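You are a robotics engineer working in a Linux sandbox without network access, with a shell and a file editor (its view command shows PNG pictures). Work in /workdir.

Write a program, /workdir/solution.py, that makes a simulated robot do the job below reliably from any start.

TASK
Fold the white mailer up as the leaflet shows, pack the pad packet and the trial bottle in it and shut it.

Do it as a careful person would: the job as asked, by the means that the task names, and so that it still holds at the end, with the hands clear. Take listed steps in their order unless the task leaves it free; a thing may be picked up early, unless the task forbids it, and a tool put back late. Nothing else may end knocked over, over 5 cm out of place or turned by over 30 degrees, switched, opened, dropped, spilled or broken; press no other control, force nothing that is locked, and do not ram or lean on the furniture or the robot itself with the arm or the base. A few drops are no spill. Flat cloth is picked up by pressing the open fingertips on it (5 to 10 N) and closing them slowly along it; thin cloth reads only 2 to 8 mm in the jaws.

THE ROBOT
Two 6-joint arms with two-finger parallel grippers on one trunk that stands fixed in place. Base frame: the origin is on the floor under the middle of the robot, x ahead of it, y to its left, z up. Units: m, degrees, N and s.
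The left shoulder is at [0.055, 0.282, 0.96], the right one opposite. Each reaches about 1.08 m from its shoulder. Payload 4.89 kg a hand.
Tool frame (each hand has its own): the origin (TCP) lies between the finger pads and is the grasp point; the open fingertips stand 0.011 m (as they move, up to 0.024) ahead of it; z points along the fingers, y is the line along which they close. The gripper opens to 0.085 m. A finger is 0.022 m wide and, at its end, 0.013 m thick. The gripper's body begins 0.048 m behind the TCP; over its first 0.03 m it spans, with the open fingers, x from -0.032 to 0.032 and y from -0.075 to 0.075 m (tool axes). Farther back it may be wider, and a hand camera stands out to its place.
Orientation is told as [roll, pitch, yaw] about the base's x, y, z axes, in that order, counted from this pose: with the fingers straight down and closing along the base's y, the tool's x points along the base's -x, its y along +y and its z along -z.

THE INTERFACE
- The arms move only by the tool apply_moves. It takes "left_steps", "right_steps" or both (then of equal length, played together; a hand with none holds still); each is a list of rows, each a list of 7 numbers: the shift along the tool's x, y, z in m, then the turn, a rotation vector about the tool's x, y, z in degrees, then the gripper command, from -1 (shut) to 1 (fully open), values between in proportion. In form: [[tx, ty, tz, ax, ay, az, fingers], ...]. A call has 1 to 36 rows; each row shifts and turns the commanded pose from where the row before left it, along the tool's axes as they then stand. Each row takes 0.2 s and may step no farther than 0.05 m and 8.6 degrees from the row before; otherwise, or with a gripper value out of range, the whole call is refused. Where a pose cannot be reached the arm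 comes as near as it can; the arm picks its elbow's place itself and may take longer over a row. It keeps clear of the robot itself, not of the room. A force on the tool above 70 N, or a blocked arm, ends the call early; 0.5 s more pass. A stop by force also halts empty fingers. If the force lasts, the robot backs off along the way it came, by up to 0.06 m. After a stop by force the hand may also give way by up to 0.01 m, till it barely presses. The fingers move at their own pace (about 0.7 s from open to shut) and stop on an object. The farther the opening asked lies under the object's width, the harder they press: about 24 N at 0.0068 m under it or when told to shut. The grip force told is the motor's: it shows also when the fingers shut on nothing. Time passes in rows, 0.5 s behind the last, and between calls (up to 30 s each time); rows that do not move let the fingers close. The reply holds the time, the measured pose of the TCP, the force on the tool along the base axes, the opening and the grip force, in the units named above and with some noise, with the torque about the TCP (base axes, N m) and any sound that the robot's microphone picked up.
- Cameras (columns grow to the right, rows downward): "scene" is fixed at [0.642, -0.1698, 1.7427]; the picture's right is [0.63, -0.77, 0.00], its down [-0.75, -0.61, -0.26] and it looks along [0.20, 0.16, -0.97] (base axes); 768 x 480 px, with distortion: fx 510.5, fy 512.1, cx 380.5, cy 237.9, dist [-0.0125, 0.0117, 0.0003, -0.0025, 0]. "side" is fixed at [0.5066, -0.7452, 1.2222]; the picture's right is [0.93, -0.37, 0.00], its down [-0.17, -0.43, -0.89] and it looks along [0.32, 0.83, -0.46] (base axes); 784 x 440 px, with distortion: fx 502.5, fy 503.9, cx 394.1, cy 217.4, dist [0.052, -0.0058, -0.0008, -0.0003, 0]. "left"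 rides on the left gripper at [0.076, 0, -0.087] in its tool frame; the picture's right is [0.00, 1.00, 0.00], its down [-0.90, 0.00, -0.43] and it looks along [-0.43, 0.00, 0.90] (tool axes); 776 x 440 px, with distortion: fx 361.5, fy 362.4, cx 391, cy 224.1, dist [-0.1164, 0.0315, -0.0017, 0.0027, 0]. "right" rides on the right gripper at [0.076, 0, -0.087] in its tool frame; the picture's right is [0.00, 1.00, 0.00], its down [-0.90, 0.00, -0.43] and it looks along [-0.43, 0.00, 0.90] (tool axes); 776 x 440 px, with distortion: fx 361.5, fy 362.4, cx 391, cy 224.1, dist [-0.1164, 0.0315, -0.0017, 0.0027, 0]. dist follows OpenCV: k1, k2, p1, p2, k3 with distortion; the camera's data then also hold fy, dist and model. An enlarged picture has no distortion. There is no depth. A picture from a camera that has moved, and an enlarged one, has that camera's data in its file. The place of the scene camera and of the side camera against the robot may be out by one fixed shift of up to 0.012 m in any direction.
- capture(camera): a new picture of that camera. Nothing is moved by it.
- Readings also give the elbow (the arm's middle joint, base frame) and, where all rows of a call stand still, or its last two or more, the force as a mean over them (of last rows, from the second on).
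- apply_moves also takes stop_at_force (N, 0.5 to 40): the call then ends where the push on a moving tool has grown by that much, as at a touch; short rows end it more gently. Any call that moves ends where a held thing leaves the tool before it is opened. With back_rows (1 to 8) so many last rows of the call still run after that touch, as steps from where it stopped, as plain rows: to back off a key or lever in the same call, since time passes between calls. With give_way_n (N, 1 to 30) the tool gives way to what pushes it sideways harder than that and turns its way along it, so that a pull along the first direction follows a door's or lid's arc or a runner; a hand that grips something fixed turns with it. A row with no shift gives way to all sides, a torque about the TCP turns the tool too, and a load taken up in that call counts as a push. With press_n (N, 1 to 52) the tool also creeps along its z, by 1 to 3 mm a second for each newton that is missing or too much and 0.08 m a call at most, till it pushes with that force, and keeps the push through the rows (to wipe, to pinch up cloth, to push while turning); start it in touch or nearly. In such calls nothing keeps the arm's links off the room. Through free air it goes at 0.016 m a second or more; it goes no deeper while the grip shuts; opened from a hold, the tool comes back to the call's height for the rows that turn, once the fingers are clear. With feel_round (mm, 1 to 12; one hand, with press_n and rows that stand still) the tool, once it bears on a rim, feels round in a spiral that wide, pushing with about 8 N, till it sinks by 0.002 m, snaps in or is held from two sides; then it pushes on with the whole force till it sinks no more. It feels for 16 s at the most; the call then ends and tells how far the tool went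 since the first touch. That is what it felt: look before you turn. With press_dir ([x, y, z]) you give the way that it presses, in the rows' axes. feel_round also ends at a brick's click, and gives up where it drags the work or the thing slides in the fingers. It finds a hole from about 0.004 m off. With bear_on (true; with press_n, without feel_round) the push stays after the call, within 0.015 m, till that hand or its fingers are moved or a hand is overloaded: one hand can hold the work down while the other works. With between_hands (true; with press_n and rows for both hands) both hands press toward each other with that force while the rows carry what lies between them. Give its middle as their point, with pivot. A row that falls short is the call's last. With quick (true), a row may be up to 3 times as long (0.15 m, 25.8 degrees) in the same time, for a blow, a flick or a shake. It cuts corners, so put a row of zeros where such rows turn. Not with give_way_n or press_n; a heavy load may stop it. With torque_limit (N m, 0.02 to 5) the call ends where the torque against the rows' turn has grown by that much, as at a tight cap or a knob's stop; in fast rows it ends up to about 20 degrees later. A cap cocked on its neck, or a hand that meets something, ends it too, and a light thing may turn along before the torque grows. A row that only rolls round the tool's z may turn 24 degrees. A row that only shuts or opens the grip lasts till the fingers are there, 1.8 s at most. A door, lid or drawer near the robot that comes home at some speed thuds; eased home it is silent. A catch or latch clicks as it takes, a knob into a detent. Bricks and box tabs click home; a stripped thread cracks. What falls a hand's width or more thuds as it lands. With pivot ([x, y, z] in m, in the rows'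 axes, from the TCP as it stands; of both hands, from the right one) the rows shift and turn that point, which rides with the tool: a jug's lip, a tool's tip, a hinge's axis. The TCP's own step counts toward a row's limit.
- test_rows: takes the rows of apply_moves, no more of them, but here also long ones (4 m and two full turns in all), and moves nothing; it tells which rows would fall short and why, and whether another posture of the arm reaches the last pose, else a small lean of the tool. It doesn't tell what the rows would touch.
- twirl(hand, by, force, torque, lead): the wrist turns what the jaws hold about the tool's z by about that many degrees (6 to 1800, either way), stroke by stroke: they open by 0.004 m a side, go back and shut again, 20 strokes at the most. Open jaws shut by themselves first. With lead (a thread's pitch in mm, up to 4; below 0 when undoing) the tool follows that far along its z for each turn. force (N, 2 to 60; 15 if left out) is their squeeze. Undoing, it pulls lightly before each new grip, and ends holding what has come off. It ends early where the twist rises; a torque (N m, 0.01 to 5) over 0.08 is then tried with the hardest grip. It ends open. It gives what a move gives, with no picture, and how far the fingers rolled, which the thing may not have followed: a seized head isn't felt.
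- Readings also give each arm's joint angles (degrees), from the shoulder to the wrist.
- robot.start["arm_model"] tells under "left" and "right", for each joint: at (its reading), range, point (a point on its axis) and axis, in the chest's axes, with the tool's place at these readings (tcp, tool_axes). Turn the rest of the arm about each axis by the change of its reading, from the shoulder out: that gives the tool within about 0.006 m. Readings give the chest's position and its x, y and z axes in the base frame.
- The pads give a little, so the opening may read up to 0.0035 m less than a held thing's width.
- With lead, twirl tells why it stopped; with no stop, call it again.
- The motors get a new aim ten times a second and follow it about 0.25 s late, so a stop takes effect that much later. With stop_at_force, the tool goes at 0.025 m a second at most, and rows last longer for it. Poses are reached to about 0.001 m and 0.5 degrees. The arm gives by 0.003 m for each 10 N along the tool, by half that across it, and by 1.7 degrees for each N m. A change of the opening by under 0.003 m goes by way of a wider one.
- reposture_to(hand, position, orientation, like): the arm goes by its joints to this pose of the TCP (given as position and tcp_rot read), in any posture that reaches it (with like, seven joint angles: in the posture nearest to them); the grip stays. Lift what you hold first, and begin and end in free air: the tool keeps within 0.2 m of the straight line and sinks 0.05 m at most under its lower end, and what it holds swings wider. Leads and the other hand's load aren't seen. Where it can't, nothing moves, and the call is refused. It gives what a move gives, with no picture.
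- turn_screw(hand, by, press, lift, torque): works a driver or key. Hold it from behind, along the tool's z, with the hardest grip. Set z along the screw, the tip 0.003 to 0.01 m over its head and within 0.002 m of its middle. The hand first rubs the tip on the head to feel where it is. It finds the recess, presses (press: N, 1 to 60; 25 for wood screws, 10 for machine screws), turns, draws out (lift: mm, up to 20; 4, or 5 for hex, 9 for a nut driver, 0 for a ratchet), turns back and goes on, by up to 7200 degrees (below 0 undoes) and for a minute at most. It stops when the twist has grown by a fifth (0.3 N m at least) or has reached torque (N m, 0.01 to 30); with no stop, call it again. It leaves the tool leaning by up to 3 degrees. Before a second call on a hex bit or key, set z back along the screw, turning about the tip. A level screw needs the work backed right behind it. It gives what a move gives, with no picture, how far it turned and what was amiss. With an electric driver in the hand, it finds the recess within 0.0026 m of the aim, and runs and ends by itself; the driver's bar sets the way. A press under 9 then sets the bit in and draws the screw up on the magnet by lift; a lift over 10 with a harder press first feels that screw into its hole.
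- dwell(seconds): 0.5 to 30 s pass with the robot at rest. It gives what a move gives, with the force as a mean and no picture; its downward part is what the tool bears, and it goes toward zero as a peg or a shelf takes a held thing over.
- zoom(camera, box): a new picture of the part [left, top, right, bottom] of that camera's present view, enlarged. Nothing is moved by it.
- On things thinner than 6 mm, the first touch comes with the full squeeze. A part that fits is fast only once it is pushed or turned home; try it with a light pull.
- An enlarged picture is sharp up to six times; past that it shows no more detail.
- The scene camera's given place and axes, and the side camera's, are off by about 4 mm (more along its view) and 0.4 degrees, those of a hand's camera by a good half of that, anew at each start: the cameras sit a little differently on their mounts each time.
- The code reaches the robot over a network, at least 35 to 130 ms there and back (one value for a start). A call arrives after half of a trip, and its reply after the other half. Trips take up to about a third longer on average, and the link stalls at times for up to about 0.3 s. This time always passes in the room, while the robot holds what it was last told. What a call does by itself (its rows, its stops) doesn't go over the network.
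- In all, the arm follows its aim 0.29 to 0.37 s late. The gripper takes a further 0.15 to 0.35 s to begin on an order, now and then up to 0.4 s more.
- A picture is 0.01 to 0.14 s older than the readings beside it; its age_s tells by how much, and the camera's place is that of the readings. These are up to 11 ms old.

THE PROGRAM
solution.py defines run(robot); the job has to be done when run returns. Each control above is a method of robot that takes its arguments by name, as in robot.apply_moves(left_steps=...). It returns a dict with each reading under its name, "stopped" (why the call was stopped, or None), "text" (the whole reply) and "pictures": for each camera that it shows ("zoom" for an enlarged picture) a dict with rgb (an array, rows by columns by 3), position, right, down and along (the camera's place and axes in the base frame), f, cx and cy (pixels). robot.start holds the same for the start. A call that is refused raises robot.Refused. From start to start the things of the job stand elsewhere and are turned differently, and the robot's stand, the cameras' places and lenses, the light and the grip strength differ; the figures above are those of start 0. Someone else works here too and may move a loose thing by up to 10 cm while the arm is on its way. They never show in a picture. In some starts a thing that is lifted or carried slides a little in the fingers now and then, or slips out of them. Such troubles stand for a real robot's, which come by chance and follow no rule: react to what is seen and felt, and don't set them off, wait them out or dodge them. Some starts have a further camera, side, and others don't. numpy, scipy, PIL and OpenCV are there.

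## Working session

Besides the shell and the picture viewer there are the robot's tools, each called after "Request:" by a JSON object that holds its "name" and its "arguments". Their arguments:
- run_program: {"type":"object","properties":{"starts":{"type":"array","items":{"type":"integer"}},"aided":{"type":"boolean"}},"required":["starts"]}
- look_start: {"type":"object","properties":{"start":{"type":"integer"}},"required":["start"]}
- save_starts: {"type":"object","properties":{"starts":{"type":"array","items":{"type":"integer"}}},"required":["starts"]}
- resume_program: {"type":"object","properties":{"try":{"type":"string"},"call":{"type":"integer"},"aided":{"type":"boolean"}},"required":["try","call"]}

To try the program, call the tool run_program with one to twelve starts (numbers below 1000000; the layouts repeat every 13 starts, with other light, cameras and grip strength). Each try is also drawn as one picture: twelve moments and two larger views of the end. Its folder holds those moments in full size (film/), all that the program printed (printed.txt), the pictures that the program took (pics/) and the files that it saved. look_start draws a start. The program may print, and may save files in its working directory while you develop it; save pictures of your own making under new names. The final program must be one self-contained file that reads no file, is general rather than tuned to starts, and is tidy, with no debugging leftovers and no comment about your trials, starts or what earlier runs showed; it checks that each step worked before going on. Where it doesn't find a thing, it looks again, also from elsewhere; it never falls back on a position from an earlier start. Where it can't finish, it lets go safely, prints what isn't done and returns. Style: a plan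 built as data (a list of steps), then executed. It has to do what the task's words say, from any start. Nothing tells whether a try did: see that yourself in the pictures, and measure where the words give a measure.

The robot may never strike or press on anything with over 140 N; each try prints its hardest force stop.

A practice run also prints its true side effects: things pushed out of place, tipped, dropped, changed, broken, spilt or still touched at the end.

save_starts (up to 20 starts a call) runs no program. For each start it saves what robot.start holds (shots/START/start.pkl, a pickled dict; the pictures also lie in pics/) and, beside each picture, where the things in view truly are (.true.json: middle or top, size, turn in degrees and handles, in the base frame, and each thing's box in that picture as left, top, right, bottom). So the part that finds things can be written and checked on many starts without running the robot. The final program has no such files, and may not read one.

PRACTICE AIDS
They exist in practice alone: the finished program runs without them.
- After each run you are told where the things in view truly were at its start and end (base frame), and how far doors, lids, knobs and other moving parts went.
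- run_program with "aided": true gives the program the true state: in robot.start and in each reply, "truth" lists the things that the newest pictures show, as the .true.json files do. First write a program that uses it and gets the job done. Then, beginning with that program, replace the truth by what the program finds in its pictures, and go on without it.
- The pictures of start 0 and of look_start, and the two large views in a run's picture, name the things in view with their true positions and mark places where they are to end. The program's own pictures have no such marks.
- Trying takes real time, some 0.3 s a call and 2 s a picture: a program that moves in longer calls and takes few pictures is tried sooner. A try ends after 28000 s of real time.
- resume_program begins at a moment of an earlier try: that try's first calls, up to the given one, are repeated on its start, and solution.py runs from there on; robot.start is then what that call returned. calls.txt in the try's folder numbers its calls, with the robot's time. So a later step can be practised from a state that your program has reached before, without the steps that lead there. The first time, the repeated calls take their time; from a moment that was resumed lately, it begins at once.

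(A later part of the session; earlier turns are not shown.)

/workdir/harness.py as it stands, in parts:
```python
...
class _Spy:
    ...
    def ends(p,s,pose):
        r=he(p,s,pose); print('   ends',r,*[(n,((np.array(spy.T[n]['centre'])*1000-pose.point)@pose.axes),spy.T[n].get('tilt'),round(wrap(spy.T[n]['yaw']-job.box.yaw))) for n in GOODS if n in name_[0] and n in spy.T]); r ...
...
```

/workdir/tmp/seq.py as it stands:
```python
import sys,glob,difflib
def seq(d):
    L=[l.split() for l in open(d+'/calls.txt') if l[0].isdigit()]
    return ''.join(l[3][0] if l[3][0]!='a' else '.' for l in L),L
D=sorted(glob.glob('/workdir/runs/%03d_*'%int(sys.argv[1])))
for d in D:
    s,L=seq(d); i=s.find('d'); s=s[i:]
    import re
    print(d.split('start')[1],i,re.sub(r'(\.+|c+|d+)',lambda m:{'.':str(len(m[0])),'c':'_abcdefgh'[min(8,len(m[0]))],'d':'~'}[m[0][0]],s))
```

Request:
{"name": "run_program", "arguments": {"starts": [2000,2001,2002,2003,2004,2005,2006,2007,2008,2009,2010,2011]}}

```text
start 2000: the program ran to its end; ended at 627 s after 343 calls; force stops 0; side effects: none; picture: runs/068_start2000/film.png
truly, at the start (base frame, m): white mailer middle [0.741, 0.019, 0.741], turned -62.0 degrees; pad packet middle [0.691, 0.314, 0.749], turned 68.0 degrees; white mailer inside top [0.745, 0.02, 0.742], turned -62.0 degrees; trial bottle middle [0.739, -0.337, 0.75], turned -176.0 degrees; white mailer left inner wall middle [0.653, 0.183, 0.741], turned to 0.0 degrees (shut 90.0, open 0.0); white mailer right front ear middle [0.718, -0.115, 0.741], turned to -0.0 degrees (shut 90.0, open 0.0); white mailer left wall top middle [0.669, 0.153, 0.741], turned to 0.0 degrees (shut 90.0, open 0.0); white mailer left front ear middle [0.617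, 0.073, 0.741], turned to -0.0 degrees (shut 90.0, open 0.0); white mailer left outer wall middle [0.685, 0.123, 0.741], turned to -0.0 degrees (shut 90.0, open 0.0); white mailer front wall middle [0.666, -0.022, 0.741], turned to 0.0 degrees (shut 90.0, open 0.0); white mailer right inner wall middle [0.829, -0.146, 0.741], turned to 0.0 degrees (shut 90.0, open 0.0); white mailer right wall top middle [0.813, -0.116, 0.741], turned to 0.0 degrees (shut 90.0, open 0.0); white mailer right outer wall middle [0.797, -0.086, 0.741], turned to -0.0 degrees (shut 90.0, open 0.0); white mailer left back ear middle [0.765, 0.152, 0.741], turned to 0.0 degrees (shut 90.0, open 0.0)
truly, at the end (base frame, m): white mailer middle [0.684, 0.005, 0.741], turned -92.0 degrees; pad packet middle [0.687, 0.038, 0.751], turned -1.0 degrees; white mailer inside top [0.688, 0.004, 0.742], turned -92.0 degrees; trial bottle middle [0.685, -0.031, 0.752], turned 177.0 degrees
truly, parts that move: white mailer left inner wall turns from 90 (shut) to 0 (open) degrees: 0 at the start, 0 to 104.7 on the way, 91.1 at the end; white mailer right front ear turns from 90 (shut) to 0 (open) degrees: -0 at the start, -0 to 163.1 on the way, 89.5 at the end; white mailer left wall top turns from 90 (shut) to 0 (open) degrees: 0 at the start, -0.1 to 103.9 on the way, 88.6 at the end; white mailer left front ear turns from 90 (shut) to 0 (open) degrees: -0 at the start, -0 to 163.2 on the way, 89.5 at the end; white mailer left outer wall turns from 90 (shut) to 0 (open) degrees: -0 at the start, -0 to 90.4 on the way, 89.6 at the end; white mailer front wall turns from 90 (shut) to 0 (open) degrees: 0 at the start, -68.9 to 90.6 on the way, 88.7 at the end; white mailer right inner wall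 turns from 90 (shut) to 0 (open) degrees: 0 at the start, 0 to 96.7 on the way, 90.9 at the end; white mailer right wall top turns from 90 (shut) to 0 (open) degrees: 0 at the start, 0 to 103.8 on the way, 88.5 at the end
The mailer is folded, packed and shut.

start 2001: the program ran to its end; ended at 639 s after 329 calls; force stops 0; side effects: none; picture: runs/068_start2001/film.png
truly, at the start (base frame, m): white mailer middle [0.801, -0.044, 0.741], turned -2.0 degrees; pad packet middle [0.707, 0.445, 0.749], turned 67.0 degrees; white mailer inside top [0.801, -0.04, 0.742], turned -2.0 degrees; trial bottle middle [0.753, -0.217, 0.75], turned -82.0 degrees; white mailer left front ear middle [0.691, -0.123, 0.741], turned to -0.0 degrees (shut 90.0, open 0.0); white mailer left lid wing middle [0.707, 0.131, 0.741], turned to 0.0 degrees (shut 90.0, open 0.0); white mailer front wall middle [0.797, -0.129, 0.741], turned to 0.0 degrees (shut 90.0, open 0.0); white mailer left back ear middle [0.698, 0.044, 0.741], turned to 0.0 degrees (shut 90.0, open 0.0); white mailer left inner wall middle [0.615, -0.036, 0.741], turned to -0.0 degrees (shut 90.0, open 0.0); white mailer left wall top middle [0.649, -0.038, 0.741], turned to -0.0 degrees (shut 90.0, open 0.0); white mailer left outer wall middle [0.683, -0.039, 0.741], turned to -0.0 degrees (shut 90.0, open 0.0); white mailer tuck flap middle [0.811, 0.207, 0.741], turned to -0.0 degrees (shut 90.0, open 0.0); white mailer lid middle [0.808, 0.126, 0.741], turned to -0.0 degrees (shut 90.0, open 0.0); white mailer right front ear middle [0.904, -0.132, 0.741], turned to -0.0 degrees (shut 90.0, open 0.0)
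truly, at the end (base frame, m): white mailer middle [0.682, 0.0, 0.741], turned -90.0 degrees; pad packet middle [0.684, 0.032, 0.751], turned 0.0 degrees; white mailer inside top [0.686, 0.0, 0.742], turned -90.0 degrees; trial bottle middle [0.685, -0.039, 0.752], turned -2.0 degrees
truly, parts that move: white mailer left front ear turns from 90 (shut) to 0 (open) degrees: -0 at the start, -0 to 168.6 on the way, 89.5 at the end; white mailer left lid wing turns from 90 (shut) to 0 (open) degrees: 0 at the start, 0 to 107.5 on the way, 88.7 at the end; white mailer front wall turns from 90 (shut) to 0 (open) degrees: 0 at the start, -68.7 to 90.1 on the way, 88.5 at the end; white mailer left back ear turns from 90 (shut) to 0 (open) degrees: 0 at the start, 0 to 159.6 on the way, 89.5 at the end; white mailer left inner wall turns from 90 (shut) to 0 (open) degrees: -0 at the start, -0 to 105.5 on the way, 90.4 at the end; white mailer left wall top turns from 90 (shut) to 0 (open) degrees: -0 at the start, -0 to 103.7 on the way, 89.3 at the end; white mailer left outer wall turns from 90 (shut) to 0 (open) degrees: -0 at the start, -0 to 90.4 on the way, 89.6 at the end; white mailer tuck flap turns from 90 (shut) to 0 (open) degrees: -0 at the start, -0 to 117.8 on the way, 89.4 at the end
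The mailer is folded, packed and shut.

start 2002: the program ran to its end; ended at 642 s after 355 calls; force stops 0; side effects: none; picture: runs/068_start2002/film.png
truly, at the start (base frame, m): white mailer middle [0.729, -0.036, 0.741], turned -55.0 degrees; pad packet middle [0.858, 0.331, 0.749], turned 96.0 degrees; white mailer inside top [0.732, -0.034, 0.742], turned -55.0 degrees; trial bottle middle [0.777, -0.315, 0.75], turned 146.0 degrees; white mailer left lid wing middle [0.811, 0.144, 0.741], turned to 0.0 degrees (shut 90.0, open 0.0); white mailer left back ear middle [0.737, 0.099, 0.741], turned to 0.0 degrees (shut 90.0, open 0.0); white mailer left inner wall middle [0.623, 0.117, 0.741], turned to -0.0 degrees (shut 90.0, open 0.0); white mailer left wall top middle [0.642, 0.089, 0.741], turned to -0.0 degrees (shut 90.0, open 0.0); white mailer left outer wall middle [0.662, 0.061, 0.741], turned to -0.0 degrees (shut 90.0, open 0.0); white mailer front wall middle [0.659, -0.085, 0.741], turned to 0.0 degrees (shut 90.0, open 0.0); white mailer right front ear middle [0.721, -0.172, 0.741], turned to -0.0 degrees (shut 90.0, open 0.0); white mailer lid middle [0.869, 0.06, 0.741], turned to -0.0 degrees (shut 90.0, open 0.0); white mailer tuck flap middle [0.935, 0.106, 0.741], turned to -0.0 degrees (shut 90.0, open 0.0); white mailer back wall middle [0.799, 0.012, 0.741], turned to -0.0 degrees (shut 90.0, open 0.0); white mailer left front ear middle [0.599, 0.004, 0.741], turned to -0.0 degrees (shut 90.0, open 0.0); white mailer right outer wall middle [0.796, -0.133, 0.741], turned to -0.0 degrees (shut 90.0, open 0.0)
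truly, at the end (base frame, m): white mailer middle [0.68, 0.001, 0.741], turned -91.0 degrees; pad packet middle [0.682, 0.034, 0.751], turned -180.0 degrees; white mailer inside top [0.684, 0.001, 0.742], turned -91.0 degrees; trial bottle middle [0.68, -0.038, 0.752], turned 179.0 degrees
truly, parts that move: white mailer left lid wing turns from 90 (shut) to 0 (open) degrees: 0 at the start, 0 to 109 on the way, 88.7 at the end; white mailer left back ear turns from 90 (shut) to 0 (open) degrees: 0 at the start, 0 to 158.4 on the way, 89.5 at the end; white mailer left inner wall turns from 90 (shut) to 0 (open) degrees: -0 at the start, -0 to 106 on the way, 90.3 at the end; white mailer left wall top turns from 90 (shut) to 0 (open) degrees: -0 at the start, -0 to 103 on the way, 89.4 at the end; white mailer left outer wall turns from 90 (shut) to 0 (open) degrees: -0 at the start, -0 to 90.4 on the way, 89.6 at the end; white mailer front wall turns from 90 (shut) to 0 (open) degrees: 0 at the start, -64.6 to 91.2 on the way, 88.6 at the end; white mailer right front ear turns from 90 (shut) to 0 (open) degrees: -0 at the start, -0 to 164.6 on the way, 89.5 at the end; white mailer lid turns from 90 (shut) to 0 (open) degrees: -0 at the start, -0.7 to 91.2 on the way, 91.2 at the end
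The mailer is folded, packed and shut.

start 2003: the program ran to its end; ended at 618 s after 341 calls; force stops 0; side effects: none; picture: runs/068_start2003/film.png
truly, at the start (base frame, m): white mailer middle [0.768, -0.104, 0.741], turned -130.0 degrees; pad packet middle [0.708, 0.136, 0.749], turned 163.0 degrees; white mailer inside top [0.771, -0.106, 0.742], turned -130.0 degrees; trial bottle middle [0.752, -0.415, 0.75], turned -88.0 degrees; white mailer right inner wall middle [0.648, -0.246, 0.741], turned to 0.0 degrees (shut 90.0, open 0.0); white mailer right wall top middle [0.67, -0.22, 0.741], turned to 0.0 degrees (shut 90.0, open 0.0); white mailer front wall middle [0.702, -0.049, 0.741], turned to 0.0 degrees (shut 90.0, open 0.0); white mailer right back ear middle [0.763, -0.239, 0.741], turned to 0.0 degrees (shut 90.0, open 0.0); white mailer left front ear middle [0.772, 0.032, 0.741], turned to -0.0 degrees (shut 90.0, open 0.0); white mailer right lid wing middle [0.833, -0.291, 0.741], turned to 0.0 degrees (shut 90.0, open 0.0); white mailer right outer wall middle [0.692, -0.194, 0.741], turned to -0.0 degrees (shut 90.0, open 0.0); white mailer right front ear middle [0.635, -0.132, 0.741], turned to -0.0 degrees (shut 90.0, open 0.0)
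truly, at the end (base frame, m): white mailer middle [0.682, -0.001, 0.741], turned -91.0 degrees; pad packet middle [0.684, 0.033, 0.751], turned 180.0 degrees; white mailer inside top [0.686, -0.001, 0.742], turned -91.0 degrees; trial bottle middle [0.68, -0.041, 0.752], turned 1.0 degrees
truly, parts that move: white mailer right inner wall turns from 90 (shut) to 0 (open) degrees: 0 at the start, 0 to 105.6 on the way, 90.6 at the end; white mailer right wall top turns from 90 (shut) to 0 (open) degrees: 0 at the start, 0 to 103.9 on the way, 88.7 at the end; white mailer front wall turns from 90 (shut) to 0 (open) degrees: 0 at the start, -67.1 to 91 on the way, 88.5 at the end; white mailer right back ear turns from 90 (shut) to 0 (open) degrees: 0 at the start, -4.4 to 162 on the way, 89.5 at the end; white mailer left front ear turns from 90 (shut) to 0 (open) degrees: -0 at the start, -0 to 165 on the way, 89.5 at the end; white mailer right lid wing turns from 90 (shut) to 0 (open) degrees: 0 at the start, 0 to 172 on the way, 89.1 at the end; white mailer right outer wall turns from 90 (shut) to 0 (open) degrees: -0 at the start, -3.6 to 90.4 on the way, 89.6 at the end; white mailer right front ear turns from 90 (shut) to 0 (open) degrees: -0 at the start, -0 to 162 on the way, 89.5 at the end
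The mailer is folded, packed and shut.

start 2004: the program ran to its end; ended at 607 s after 326 calls; force stops 0; side effects: none; picture: runs/068_start2004/film.png
truly, at the start (base frame, m): white mailer middle [0.828, -0.017, 0.741], turned 51.0 degrees; pad packet middle [0.726, 0.37, 0.749], turned -160.0 degrees; white mailer inside top [0.825, -0.014, 0.742], turned 51.0 degrees; trial bottle middle [0.856, -0.351, 0.75], turned 33.0 degrees; white mailer tuck flap middle [0.633, 0.141, 0.741], turned to -0.0 degrees (shut 90.0, open 0.0); white mailer left inner wall middle [0.711, -0.161, 0.741], turned to 0.0 degrees (shut 90.0, open 0.0); white mailer left wall top middle [0.732, -0.135, 0.741], turned to 0.0 degrees (shut 90.0, open 0.0); white mailer lid middle [0.696, 0.09, 0.741], turned to -0.0 degrees (shut 90.0, open 0.0); white mailer right lid wing middle [0.759, 0.17, 0.741], turned to 0.0 degrees (shut 90.0, open 0.0); white mailer left outer wall middle [0.754, -0.108, 0.741], turned to -0.0 degrees (shut 90.0, open 0.0); white mailer left back ear middle [0.695, -0.047, 0.741], turned to 0.0 degrees (shut 90.0, open 0.0); white mailer left lid wing middle [0.631, 0.012, 0.741], turned to 0.0 degrees (shut 90.0, open 0.0); white mailer left front ear middle [0.826, -0.153, 0.741], turned to -0.0 degrees (shut 90.0, open 0.0); white mailer back wall middle [0.761, 0.037, 0.741], turned to -0.0 degrees (shut 90.0, open 0.0); white mailer right back ear middle [0.83, 0.119, 0.741], turned to 0.0 degrees (shut 90.0, open 0.0); white mailer front wall middle [0.894, -0.071, 0.741], turned to 0.0 degrees (shut 90.0, open 0.0)
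truly, at the end (base frame, m): white mailer middle [0.686, 0.003, 0.741], turned -93.0 degrees; pad packet middle [0.691, 0.036, 0.751], turned 178.0 degrees; white mailer inside top [0.69, 0.003, 0.742], turned -93.0 degrees; trial bottle middle [0.684, -0.035, 0.752], turned -3.0 degrees
truly, parts that move: white mailer tuck flap turns from 90 (shut) to 0 (open) degrees: -0 at the start, -0 to 117.1 on the way, 89.4 at the end; white mailer left inner wall turns from 90 (shut) to 0 (open) degrees: 0 at the start, 0 to 107.6 on the way, 91.4 at the end; white mailer left wall top turns from 90 (shut) to 0 (open) degrees: 0 at the start, -0.2 to 103.3 on the way, 88.4 at the end; white mailer lid turns from 90 (shut) to 0 (open) degrees: -0 at the start, -0.6 to 90.2 on the way, 90.2 at the end; white mailer right lid wing turns from 90 (shut) to 0 (open) degrees: 0 at the start, 0 to 172 on the way, 89.1 at the end; white mailer left outer wall turns from 90 (shut) to 0 (open) degrees: -0 at the start, -0.3 to 90.4 on the way, 89.6 at the end; white mailer left back ear turns from 90 (shut) to 0 (open) degrees: 0 at the start, 0 to 159 on the way, 89.5 at the end; white mailer left lid wing turns from 90 (shut) to 0 (open) degrees: 0 at the start, 0 to 109.8 on the way, 88.7 at the end
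The mailer is folded, packed and shut.

start 2005: the program ran to its end; ended at 621 s after 328 calls; force stops 0; side effects: none; picture: runs/068_start2005/film.png
truly, at the start (base frame, m): white mailer middle [0.757, -0.059, 0.741], turned -69.0 degrees; pad packet middle [0.81, 0.25, 0.749], turned -168.0 degrees; white mailer inside top [0.76, -0.057, 0.742], turned -69.0 degrees; trial bottle middle [0.771, -0.324, 0.75], turned -167.0 degrees; white mailer right front ear middle [0.716, -0.189, 0.741], turned to -0.0 degrees (shut 90.0, open 0.0); white mailer front wall middle [0.677, -0.089, 0.741], turned to 0.0 degrees (shut 90.0, open 0.0); white mailer left inner wall middle [0.691, 0.115, 0.741], turned to 0.0 degrees (shut 90.0, open 0.0); white mailer left wall top middle [0.703, 0.084, 0.741], turned to 0.0 degrees (shut 90.0, open 0.0); white mailer left front ear middle [0.64, 0.012, 0.741], turned to -0.0 degrees (shut 90.0, open 0.0); white mailer right outer wall middle [0.798, -0.169, 0.741], turned to -0.0 degrees (shut 90.0, open 0.0); white mailer right wall top middle [0.811, -0.201, 0.741], turned to 0.0 degrees (shut 90.0, open 0.0); white mailer left outer wall middle [0.715, 0.052, 0.741], turned to -0.0 degrees (shut 90.0, open 0.0); white mailer right inner wall middle [0.823, -0.233, 0.741], turned to 0.0 degrees (shut 90.0, open 0.0); white mailer left back ear middle [0.797, 0.071, 0.741], turned to 0.0 degrees (shut 90.0, open 0.0); white mailer right back ear middle [0.873, -0.129, 0.741], turned to 0.0 degrees (shut 90.0, open 0.0)
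truly, at the end (base frame, m): white mailer middle [0.685, 0.005, 0.741], turned -93.0 degrees; pad packet middle [0.691, 0.041, 0.751], turned 177.0 degrees; white mailer inside top [0.689, 0.004, 0.742], turned -93.0 degrees; trial bottle middle [0.683, -0.035, 0.752], turned 175.0 degrees
truly, parts that move: white mailer right front ear turns from 90 (shut) to 0 (open) degrees: -0 at the start, -0 to 164.1 on the way, 89.5 at the end; white mailer front wall turns from 90 (shut) to 0 (open) degrees: 0 at the start, -72.6 to 91.2 on the way, 88.8 at the end; white mailer left inner wall turns from 90 (shut) to 0 (open) degrees: 0 at the start, 0 to 106 on the way, 90 at the end; white mailer left wall top turns from 90 (shut) to 0 (open) degrees: 0 at the start, 0 to 100.7 on the way, 89.7 at the end; white mailer left front ear turns from 90 (shut) to 0 (open) degrees: -0 at the start, -0 to 170.3 on the way, 89.5 at the end; white mailer right outer wall turns from 90 (shut) to 0 (open) degrees: -0 at the start, -3.7 to 90.4 on the way, 89.6 at the end; white mailer right wall top turns from 90 (shut) to 0 (open) degrees: 0 at the start, 0 to 103.4 on the way, 88.6 at the end; white mailer left outer wall turns from 90 (shut) to 0 (open) degrees: -0 at the start, -0 to 90.4 on the way, 89.6 at the end
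The mailer is folded, packed and shut.

start 2006: the program ran to its end; ended at 627 s after 343 calls; force stops 0; side effects: none; picture: runs/068_start2006/film.png
truly, at the start (base frame, m): white mailer middle [0.749, 0.106, 0.741], turned -92.0 degrees; pad packet middle [0.916, 0.352, 0.749], turned -1.0 degrees; white mailer inside top [0.753, 0.106, 0.742], turned -92.0 degrees; trial bottle middle [0.661, -0.228, 0.75], turned -73.0 degrees; white mailer right front ear middle [0.662, 0.002, 0.741], turned to -0.0 degrees (shut 90.0, open 0.0); white mailer left front ear middle [0.668, 0.216, 0.741], turned to -0.0 degrees (shut 90.0, open 0.0); white mailer right inner wall middle [0.743, -0.08, 0.741], turned to 0.0 degrees (shut 90.0, open 0.0); white mailer left inner wall middle [0.755, 0.292, 0.741], turned to 0.0 degrees (shut 90.0, open 0.0); white mailer right wall top middle [0.744, -0.046, 0.741], turned to 0.0 degrees (shut 90.0, open 0.0); white mailer left wall top middle [0.754, 0.259, 0.741], turned to 0.0 degrees (shut 90.0, open 0.0); white mailer left outer wall middle [0.753, 0.224, 0.741], turned to -0.0 degrees (shut 90.0, open 0.0); white mailer right outer wall middle [0.745, -0.012, 0.741], turned to -0.0 degrees (shut 90.0, open 0.0); white mailer front wall middle [0.664, 0.109, 0.741], turned to 0.0 degrees (shut 90.0, open 0.0); white mailer left back ear middle [0.836, 0.211, 0.741], turned to 0.0 degrees (shut 90.0, open 0.0); white mailer right back ear middle [0.829, -0.003, 0.741], turned to 0.0 degrees (shut 90.0, open 0.0)
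truly, at the end (base frame, m): white mailer middle [0.681, 0.005, 0.741], turned -89.0 degrees; pad packet middle [0.682, 0.039, 0.751], turned 2.0 degrees; white mailer inside top [0.685, 0.005, 0.742], turned -89.0 degrees; trial bottle middle [0.684, -0.035, 0.752], turned 1.0 degrees
truly, parts that move: white mailer right front ear turns from 90 (shut) to 0 (open) degrees: -0 at the start, -0 to 163 on the way, 89.5 at the end; white mailer left front ear turns from 90 (shut) to 0 (open) degrees: -0 at the start, -0 to 162 on the way, 89.5 at the end; white mailer right inner wall turns from 90 (shut) to 0 (open) degrees: 0 at the start, 0 to 105.8 on the way, 91.7 at the end; white mailer left inner wall turns from 90 (shut) to 0 (open) degrees: 0 at the start, 0 to 104.9 on the way, 91.3 at the end; white mailer right wall top turns from 90 (shut) to 0 (open) degrees: 0 at the start, 0 to 103.9 on the way, 87.7 at the end; white mailer left wall top turns from 90 (shut) to 0 (open) degrees: 0 at the start, 0 to 103.9 on the way, 88.5 at the end; white mailer left outer wall turns from 90 (shut) to 0 (open) degrees: -0 at the start, -0 to 90.4 on the way, 89.6 at the end; white mailer right outer wall turns from 90 (shut) to 0 (open) degrees: -0 at the start, -4 to 90.4 on the way, 89.6 at the end
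The mailer is folded, packed and shut.

start 2007: the program ran to its end; ended at 643 s after 345 calls; force stops 0; side effects: none; picture: runs/068_start2007/film.png
truly, at the start (base frame, m): white mailer middle [0.802, -0.09, 0.741], turned 42.0 degrees; pad packet middle [0.775, 0.238, 0.749], turned -36.0 degrees; white mailer inside top [0.799, -0.087, 0.742], turned 42.0 degrees; trial bottle middle [0.985, -0.239, 0.75], turned -35.0 degrees; white mailer left inner wall middle [0.663, -0.213, 0.741], turned to -0.0 degrees (shut 90.0, open 0.0); white mailer left wall top middle [0.688, -0.191, 0.741], turned to -0.0 degrees (shut 90.0, open 0.0); white mailer tuck flap middle [0.635, 0.098, 0.741], turned to -0.0 degrees (shut 90.0, open 0.0); white mailer left outer wall middle [0.714, -0.168, 0.741], turned to -0.0 degrees (shut 90.0, open 0.0); white mailer left front ear middle [0.778, -0.223, 0.741], turned to -0.0 degrees (shut 90.0, open 0.0); white mailer right lid wing middle [0.764, 0.105, 0.741], turned to 0.0 degrees (shut 90.0, open 0.0); white mailer left back ear middle [0.666, -0.098, 0.741], turned to 0.0 degrees (shut 90.0, open 0.0); white mailer lid middle [0.689, 0.037, 0.741], turned to -0.0 degrees (shut 90.0, open 0.0); white mailer left lid wing middle [0.613, -0.03, 0.741], turned to 0.0 degrees (shut 90.0, open 0.0); white mailer right back ear middle [0.826, 0.044, 0.741], turned to 0.0 degrees (shut 90.0, open 0.0); white mailer front wall middle [0.858, -0.153, 0.741], turned to 0.0 degrees (shut 90.0, open 0.0); white mailer back wall middle [0.745, -0.026, 0.741], turned to -0.0 degrees (shut 90.0, open 0.0)
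truly, at the end (base frame, m): white mailer middle [0.739, 0.002, 0.741], turned -93.0 degrees; pad packet middle [0.742, 0.035, 0.751], turned -3.0 degrees; white mailer inside top [0.743, 0.001, 0.742], turned -93.0 degrees; trial bottle middle [0.739, -0.039, 0.752], turned -2.0 degrees
truly, parts that move: white mailer left inner wall turns from 90 (shut) to 0 (open) degrees: -0 at the start, -0 to 105.7 on the way, 91.9 at the end; white mailer left wall top turns from 90 (shut) to 0 (open) degrees: -0 at the start, -0.1 to 103.6 on the way, 87.8 at the end; white mailer tuck flap turns from 90 (shut) to 0 (open) degrees: -0 at the start, -0 to 117.2 on the way, 89.5 at the end; white mailer left outer wall turns from 90 (shut) to 0 (open) degrees: -0 at the start, -0.2 to 90.4 on the way, 89.6 at the end; white mailer left front ear turns from 90 (shut) to 0 (open) degrees: -0 at the start, -0 to 165.5 on the way, 89.5 at the end; white mailer right lid wing turns from 90 (shut) to 0 (open) degrees: 0 at the start, 0 to 172 on the way, 89.1 at the end; white mailer left back ear turns from 90 (shut) to 0 (open) degrees: 0 at the start, 0 to 159.3 on the way, 89.5 at the end; white mailer lid turns from 90 (shut) to 0 (open) degrees: -0 at the start, -0.7 to 89.9 on the way, 89.9 at the end
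The mailer is folded, packed and shut.

start 2008: the program ran to its end; ended at 644 s after 366 calls; force stops 0; side effects: none; picture: runs/068_start2008/film.png
truly, at the start (base frame, m): white mailer middle [0.787, 0.079, 0.741], turned -67.0 degrees; pad packet middle [0.725, 0.424, 0.749], turned 166.0 degrees; white mailer inside top [0.791, 0.08, 0.742], turned -67.0 degrees; trial bottle middle [0.794, -0.194, 0.75], turned -30.0 degrees; white mailer left inner wall middle [0.714, 0.25, 0.741], turned to 0.0 degrees (shut 90.0, open 0.0); white mailer left wall top middle [0.727, 0.219, 0.741], turned to 0.0 degrees (shut 90.0, open 0.0); white mailer right front ear middle [0.753, -0.053, 0.741], turned to -0.0 degrees (shut 90.0, open 0.0); white mailer front wall middle [0.709, 0.045, 0.741], turned to 0.0 degrees (shut 90.0, open 0.0); white mailer left outer wall middle [0.741, 0.187, 0.741], turned to -0.0 degrees (shut 90.0, open 0.0); white mailer left front ear middle [0.668, 0.144, 0.741], turned to -0.0 degrees (shut 90.0, open 0.0); white mailer left back ear middle [0.822, 0.21, 0.741], turned to 0.0 degrees (shut 90.0, open 0.0); white mailer right outer wall middle [0.834, -0.03, 0.741], turned to -0.0 degrees (shut 90.0, open 0.0); white mailer right wall top middle [0.847, -0.061, 0.741], turned to 0.0 degrees (shut 90.0, open 0.0); white mailer right inner wall middle [0.861, -0.092, 0.741], turned to 0.0 degrees (shut 90.0, open 0.0); white mailer left lid wing middle [0.904, 0.24, 0.741], turned to 0.0 degrees (shut 90.0, open 0.0)
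truly, at the end (base frame, m): white mailer middle [0.682, 0.005, 0.741], turned -89.0 degrees; pad packet middle [0.685, -0.029, 0.751], turned -179.0 degrees; white mailer inside top [0.686, 0.005, 0.742], turned -89.0 degrees; trial bottle middle [0.684, 0.043, 0.752], turned 1.0 degrees
truly, parts that move: white mailer left inner wall turns from 90 (shut) to 0 (open) degrees: 0 at the start, 0 to 106.1 on the way, 91.6 at the end; white mailer left wall top turns from 90 (shut) to 0 (open) degrees: 0 at the start, 0 to 102.9 on the way, 88.2 at the end; white mailer right front ear turns from 90 (shut) to 0 (open) degrees: -0 at the start, -0 to 163.9 on the way, 89.5 at the end; white mailer front wall turns from 90 (shut) to 0 (open) degrees: 0 at the start, -71.6 to 90.5 on the way, 87.9 at the end; white mailer left outer wall turns from 90 (shut) to 0 (open) degrees: -0 at the start, -0 to 90.4 on the way, 89.6 at the end; white mailer left front ear turns from 90 (shut) to 0 (open) degrees: -0 at the start, -0 to 159.6 on the way, 89.5 at the end; white mailer left back ear turns from 90 (shut) to 0 (open) degrees: 0 at the start, 0 to 158.3 on the way, 89.5 at the end; white mailer right outer wall turns from 90 (shut) to 0 (open) degrees: -0 at the start, -3.4 to 90.4 on the way, 89.6 at the end
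The mailer is folded, packed and shut.

start 2009: the program ran to its end; ended at 615 s after 337 calls; force stops 0; side effects: none; picture: runs/068_start2009/film.png
truly, at the start (base frame, m): white mailer middle [0.73, -0.014, 0.741], turned -75.0 degrees; pad packet middle [0.825, 0.251, 0.749], turned -54.0 degrees; white mailer inside top [0.734, -0.013, 0.742], turned -75.0 degrees; trial bottle middle [0.737, -0.279, 0.75], turned 171.0 degrees; white mailer right front ear middle [0.678, -0.14, 0.741], turned to -0.0 degrees (shut 90.0, open 0.0); white mailer right inner wall middle [0.78, -0.194, 0.741], turned to 0.0 degrees (shut 90.0, open 0.0); white mailer right wall top middle [0.771, -0.161, 0.741], turned to 0.0 degrees (shut 90.0, open 0.0); white mailer left inner wall middle [0.681, 0.165, 0.741], turned to 0.0 degrees (shut 90.0, open 0.0); white mailer right outer wall middle [0.762, -0.128, 0.741], turned to -0.0 degrees (shut 90.0, open 0.0); white mailer left wall top middle [0.69, 0.133, 0.741], turned to 0.0 degrees (shut 90.0, open 0.0); white mailer left outer wall middle [0.699, 0.1, 0.741], turned to -0.0 degrees (shut 90.0, open 0.0); white mailer left front ear middle [0.621, 0.067, 0.741], turned to -0.0 degrees (shut 90.0, open 0.0); white mailer front wall middle [0.648, -0.037, 0.741], turned to 0.0 degrees (shut 90.0, open 0.0); white mailer left back ear middle [0.783, 0.111, 0.741], turned to 0.0 degrees (shut 90.0, open 0.0); white mailer right back ear middle [0.84, -0.095, 0.741], turned to 0.0 degrees (shut 90.0, open 0.0); white mailer left lid wing middle [0.868, 0.129, 0.741], turned to 0.0 degrees (shut 90.0, open 0.0)
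truly, at the end (base frame, m): white mailer middle [0.683, 0.007, 0.741], turned -91.0 degrees; pad packet middle [0.685, 0.041, 0.751], turned -1.0 degrees; white mailer inside top [0.687, 0.007, 0.742], turned -91.0 degrees; trial bottle middle [0.685, -0.03, 0.752], turned 177.0 degrees
truly, parts that move: white mailer right front ear turns from 90 (shut) to 0 (open) degrees: -0 at the start, -0 to 163.8 on the way, 89.5 at the end; white mailer right inner wall turns from 90 (shut) to 0 (open) degrees: 0 at the start, 0 to 106.6 on the way, 90.2 at the end; white mailer right wall top turns from 90 (shut) to 0 (open) degrees: 0 at the start, 0 to 103.7 on the way, 89.1 at the end; white mailer left inner wall turns from 90 (shut) to 0 (open) degrees: 0 at the start, 0 to 105.6 on the way, 90.6 at the end; white mailer right outer wall turns from 90 (shut) to 0 (open) degrees: -0 at the start, -3.7 to 90.4 on the way, 89.6 at the end; white mailer left wall top turns from 90 (shut) to 0 (open) degrees: 0 at the start, 0 to 102.7 on the way, 89.1 at the end; white mailer left outer wall turns from 90 (shut) to 0 (open) degrees: -0 at the start, -0 to 90.4 on the way, 89.6 at the end; white mailer left front ear turns from 90 (shut) to 0 (open) degrees: -0 at the start, -0 to 165.6 on the way, 89.5 at the end
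The mailer is folded, packed and shut.

start 2010: the program ran to its end; ended at 589 s after 321 calls; force stops 0; side effects: none; picture: runs/068_start2010/film.png
truly, at the start (base frame, m): white mailer middle [0.748, -0.065, 0.741], turned -50.0 degrees; pad packet middle [0.857, 0.282, 0.749], turned 23.0 degrees; white mailer inside top [0.751, -0.062, 0.742], turned -50.0 degrees; trial bottle middle [0.779, -0.39, 0.75], turned -33.0 degrees; white mailer left inner wall middle [0.629, 0.079, 0.741], turned to 0.0 degrees (shut 90.0, open 0.0); white mailer front wall middle [0.682, -0.119, 0.741], turned to 0.0 degrees (shut 90.0, open 0.0); white mailer left wall top middle [0.651, 0.053, 0.741], turned to 0.0 degrees (shut 90.0, open 0.0); white mailer right front ear middle [0.751, -0.2, 0.741], turned to -0.0 degrees (shut 90.0, open 0.0); white mailer left outer wall middle [0.673, 0.026, 0.741], turned to -0.0 degrees (shut 90.0, open 0.0); white mailer left back ear middle [0.744, 0.071, 0.741], turned to 0.0 degrees (shut 90.0, open 0.0); white mailer left front ear middle [0.615, -0.035, 0.741], turned to -0.0 degrees (shut 90.0, open 0.0); white mailer left lid wing middle [0.815, 0.122, 0.741], turned to 0.0 degrees (shut 90.0, open 0.0); white mailer right outer wall middle [0.823, -0.156, 0.741], turned to -0.0 degrees (shut 90.0, open 0.0); white mailer right wall top middle [0.845, -0.182, 0.741], turned to 0.0 degrees (shut 90.0, open 0.0); white mailer back wall middle [0.814, -0.01, 0.741], turned to -0.0 degrees (shut 90.0, open 0.0); white mailer right inner wall middle [0.866, -0.208, 0.741], turned to 0.0 degrees (shut 90.0, open 0.0)
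truly, at the end (base frame, m): white mailer middle [0.683, 0.001, 0.741], turned -90.0 degrees; pad packet middle [0.683, 0.034, 0.751], turned 0.0 degrees; white mailer inside top [0.687, 0.001, 0.742], turned -90.0 degrees; trial bottle middle [0.685, -0.038, 0.752], turned 0.0 degrees
truly, parts that move: white mailer left inner wall turns from 90 (shut) to 0 (open) degrees: 0 at the start, 0 to 106.2 on the way, 90.9 at the end; white mailer front wall turns from 90 (shut) to 0 (open) degrees: 0 at the start, -70.8 to 90.5 on the way, 87.9 at the end; white mailer left wall top turns from 90 (shut) to 0 (open) degrees: 0 at the start, 0 to 102.8 on the way, 88.8 at the end; white mailer right front ear turns from 90 (shut) to 0 (open) degrees: -0 at the start, -0 to 167.3 on the way, 89.5 at the end; white mailer left outer wall turns from 90 (shut) to 0 (open) degrees: -0 at the start, -0 to 90.4 on the way, 89.6 at the end; white mailer left back ear turns from 90 (shut) to 0 (open) degrees: 0 at the start, 0 to 159.5 on the way, 89.5 at the end; white mailer left front ear turns from 90 (shut) to 0 (open) degrees: -0 at the start, -0 to 165.2 on the way, 89.5 at the end; white mailer left lid wing turns from 90 (shut) to 0 (open) degrees: 0 at the start, 0 to 105.2 on the way, 88.7 at the end
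The mailer is folded, packed and shut.

start 2011: the program ran to its end; ended at 626 s after 322 calls; force stops 0; side effects: none; picture: runs/068_start2011/film.png
truly, at the start (base frame, m): white mailer middle [0.786, -0.057, 0.741], turned -117.0 degrees; pad packet middle [0.783, 0.223, 0.749], turned -80.0 degrees; white mailer inside top [0.79, -0.059, 0.742], turned -117.0 degrees; trial bottle middle [0.825, -0.472, 0.75], turned 46.0 degrees; white mailer left front ear middle [0.76, 0.076, 0.741], turned to -0.0 degrees (shut 90.0, open 0.0); white mailer front wall middle [0.711, -0.018, 0.741], turned to 0.0 degrees (shut 90.0, open 0.0); white mailer left inner wall middle [0.871, 0.109, 0.741], turned to 0.0 degrees (shut 90.0, open 0.0); white mailer left wall top middle [0.856, 0.078, 0.741], turned to 0.0 degrees (shut 90.0, open 0.0); white mailer left outer wall middle [0.84, 0.048, 0.741], turned to -0.0 degrees (shut 90.0, open 0.0); white mailer right front ear middle [0.663, -0.114, 0.741], turned to -0.0 degrees (shut 90.0, open 0.0); white mailer left back ear middle [0.91, 0.0, 0.741], turned to 0.0 degrees (shut 90.0, open 0.0)
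truly, at the end (base frame, m): white mailer middle [0.727, 0.002, 0.741], turned -91.0 degrees; pad packet middle [0.717, 0.042, 0.751], turned -2.0 degrees; white mailer inside top [0.731, 0.002, 0.742], turned -91.0 degrees; trial bottle middle [0.725, -0.036, 0.752], turned -1.0 degrees
truly, parts that move: white mailer left front ear turns from 90 (shut) to 0 (open) degrees: -0 at the start, -0 to 162.7 on the way, 89.5 at the end; white mailer front wall turns from 90 (shut) to 0 (open) degrees: 0 at the start, -67.8 to 89.9 on the way, 88 at the end; white mailer left inner wall turns from 90 (shut) to 0 (open) degrees: 0 at the start, 0 to 106.9 on the way, 91.8 at the end; white mailer left wall top turns from 90 (shut) to 0 (open) degrees: 0 at the start, 0 to 103.6 on the way, 87.9 at the end; white mailer left outer wall turns from 90 (shut) to 0 (open) degrees: -0 at the start, -0.3 to 90.4 on the way, 89.6 at the end; white mailer right front ear turns from 90 (shut) to 0 (open) degrees: -0 at the start, -0 to 171.4 on the way, 89.5 at the end; white mailer left back ear turns from 90 (shut) to 0 (open) degrees: 0 at the start, 0 to 160.9 on the way, 89.5 at the end; white mailer right inner wall turns from 90 (shut) to 0 (open) degrees: 0 at the start, 0 to 107 on the way, 91.4 at the end
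The mailer is folded, packed and shut.
```

```bash
cd /workdir; ls runs/068_start2000/ runs/068_start2000/film; python3 tmp/seq.py 68 | cut -c1-260
```

```text
runs/068_start2000/:
calls.txt
film
film.png
pics
printed.txt
solution.py

runs/068_start2000/film:
00_0s.png
01_33s.png
02_70s.png
03_111s.png
04_196s.png
05_290s.png
06_390s.png
07_424s.png
08_452s.png
09_509s.png
10_591s.png
11_627s.png
2000 85 ~1~1~1~2b5b4b2b22b7b5b4b1b22b5c1c1a7a1a6c5c1c1c1a6c5c1c1c4b3b4c4b3b12a7c6c8a4c1c
2001 79 ~1~1~1~1~2b5b4b2b22b7b5b4b1b22b5c1c1a6c5c1c1c1a6c5c1c1c4b3b4c4b3b12a7c6c8a4c1c
2002 85 ~1~1~2b5b4b2b22b7b5b4b1b23b5c1c1a6c5c1c1c1a7c3c1c1a6c5c1c1c4b3b4c4b3b13a7c6c8a4c1c
2003 85 ~1~1~1~1~2b5b4b2b22b7b5b4b1b22b5c1c1a3a1a6c5c1c1c1a6c5c1c1c4b3b4c4b3b12a7c6c8a4c1c
2004 73 ~1~1~1~1~1~2b5b4b2b22b7b5b4b1b22b5c1c1a6c5c1c1c1a6c5c1c1c4b3b4c4b3b13a7c6c8a4c1c
2005 77 ~1~1~1~1~2b5b4b2b22b7b5b4b1b23b5c1c1a6c5c1c1c1a6c5c1c1c4b3b4c4b3b12a7c6c8a4c1c
2006 91 ~1~1~1~1~1~2b5b4b2b22b7b5b4b1b22b5c1c1a6c5c1c1c1a6c5c1c1c4b3b4c4b3b12a7c6c8a4c1c
2007 93 ~1~1~1~1~1~2b5b4b2b22b7b5b4b1b22b5c1c1a6c5c1c1c1a6c5c1c1c4b3b4c4b3b12a7c6c8a4c1c
2008 101 ~1~1~1~1~1~1~1~2b5b4b2b22b7b5b4b1b23b5c1c1a6c5c1c1c1c1c1a6c5c1c1c4b3b4c4b3b12a7c6c8a4c1c
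2009 85 ~1~1~1~1~1~2b5b4b2b22b7b5b4b1b22b5c1c1a6c5c1c1c1a6c5c1c1c4b3b4c4b3b12a7c6c8a4c1c
2010 71 ~1~1~1~2b5b4b2b23b7b5b4b1b22b5c1c1a6c5c1c1c1a6c5c1c1c4b3b4c4b3b12a7c6c9a4c1c
2011 71 ~1~1~1~1~2b5b4b2b22b7b5b4b1b22b5c1c1a6c6c1c1c1a6c5c1c1c4b3b4c4b3b12a7c6c8a4c1c
```

View /workdir/runs/068_start2011/film.png

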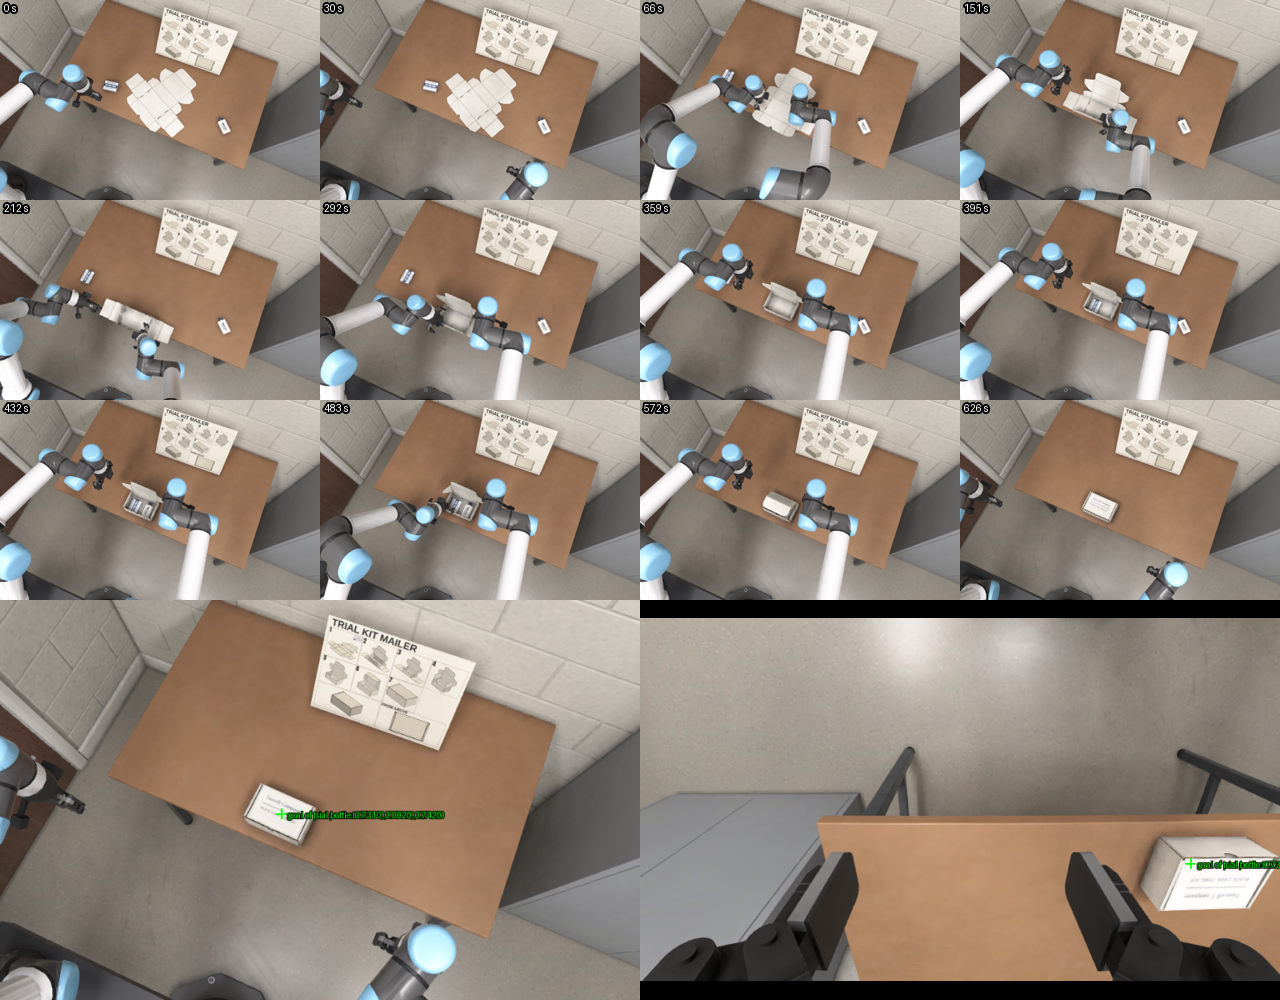

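```bash
cd /workdir && ls runs/068_start2000/pics | tail -16; cat > tmp/ends.py <<'EOF'
import sys,glob,os
from PIL import Image, ImageDraw
n=sys.argv[1]
runs=sorted(glob.glob(f'runs/{int(n):03d}_start*'))
tiles=[]
for r in runs:
    ps=sorted(glob.glob(r+'/pics/*.png'))
    L=[p for p in ps if p.endswith('left.png')][-2]
    R=[p for p in ps if p.endswith('right.png')][-2]
    t=Image.new('RGB',(520,200))
    for i,p in enumerate((L,R)):
        im=Image.open(p).convert('RGB').crop((258,10,518,210))
        t.paste(im,(i*260,0))
    ImageDraw.Draw(t).text((3,3),r.split('start')[1],fill=(255,255,0))
    tiles.append(t)
W=Image.new('RGB',(520*3,200*((len(tiles)+2)//3)))
for i,t in enumerate(tiles): W.paste(t,((i%3)*520,(i//3)*200))
W.save('tmp/ends.png')
EOF
python3 tmp/ends.py 68
```

```text
351_right.json
351_right.png
360_right.json
360_right.png
366_scene.json
366_scene.png
367_left.json
367_left.png
368_right.json
368_right.png
370_scene.json
370_scene.png
371_left.json
371_left.png
372_right.json
372_right.png
```

View /workdir/tmp/ends.png

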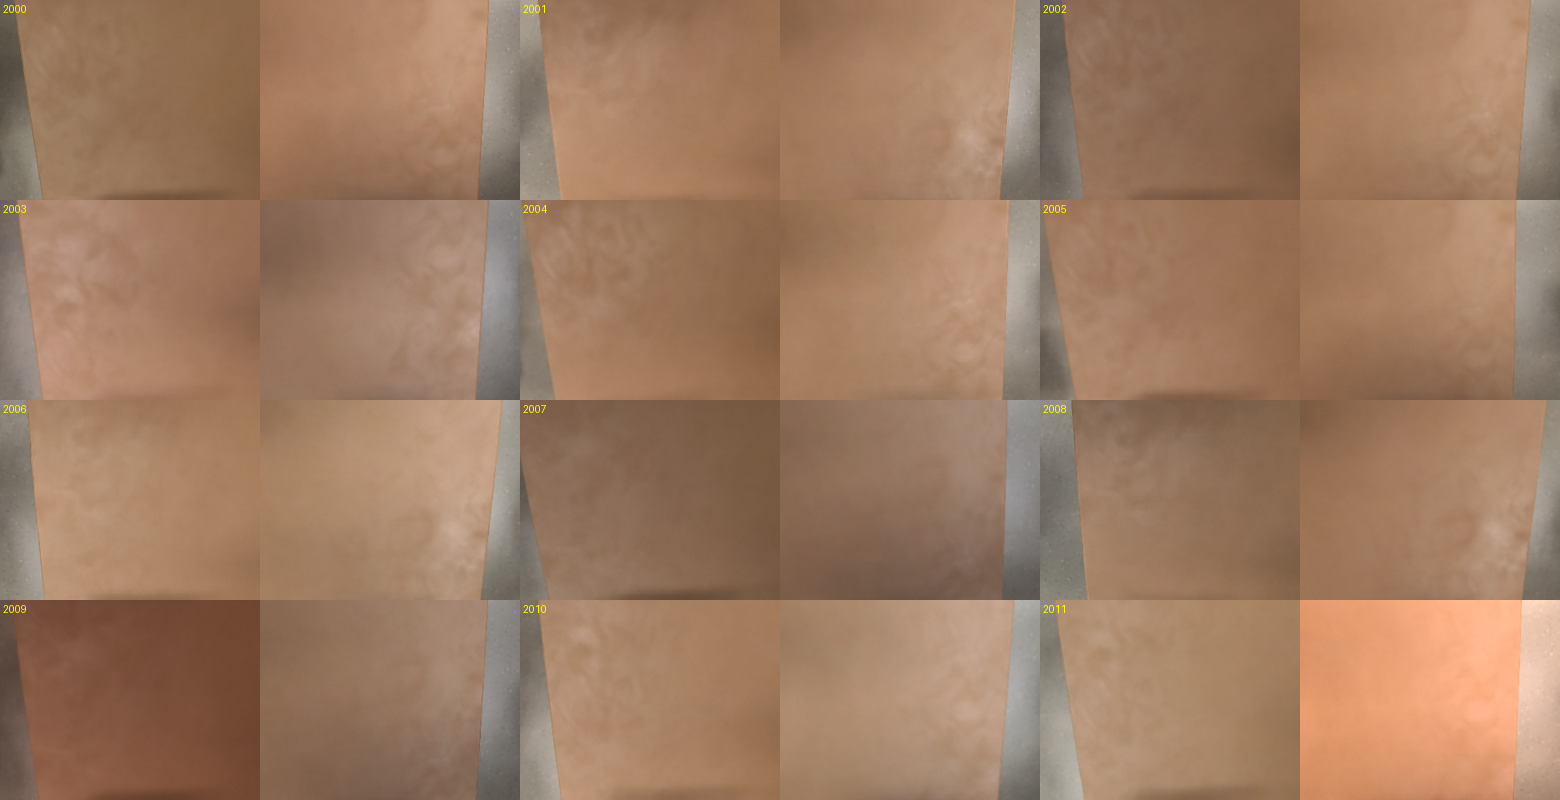

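```bash
cd /workdir && sed -i 's/crop((258,10,518,210))/crop((260,205,520,405))/' tmp/ends.py && python3 tmp/ends.py 68
```

```text
(no output)
```

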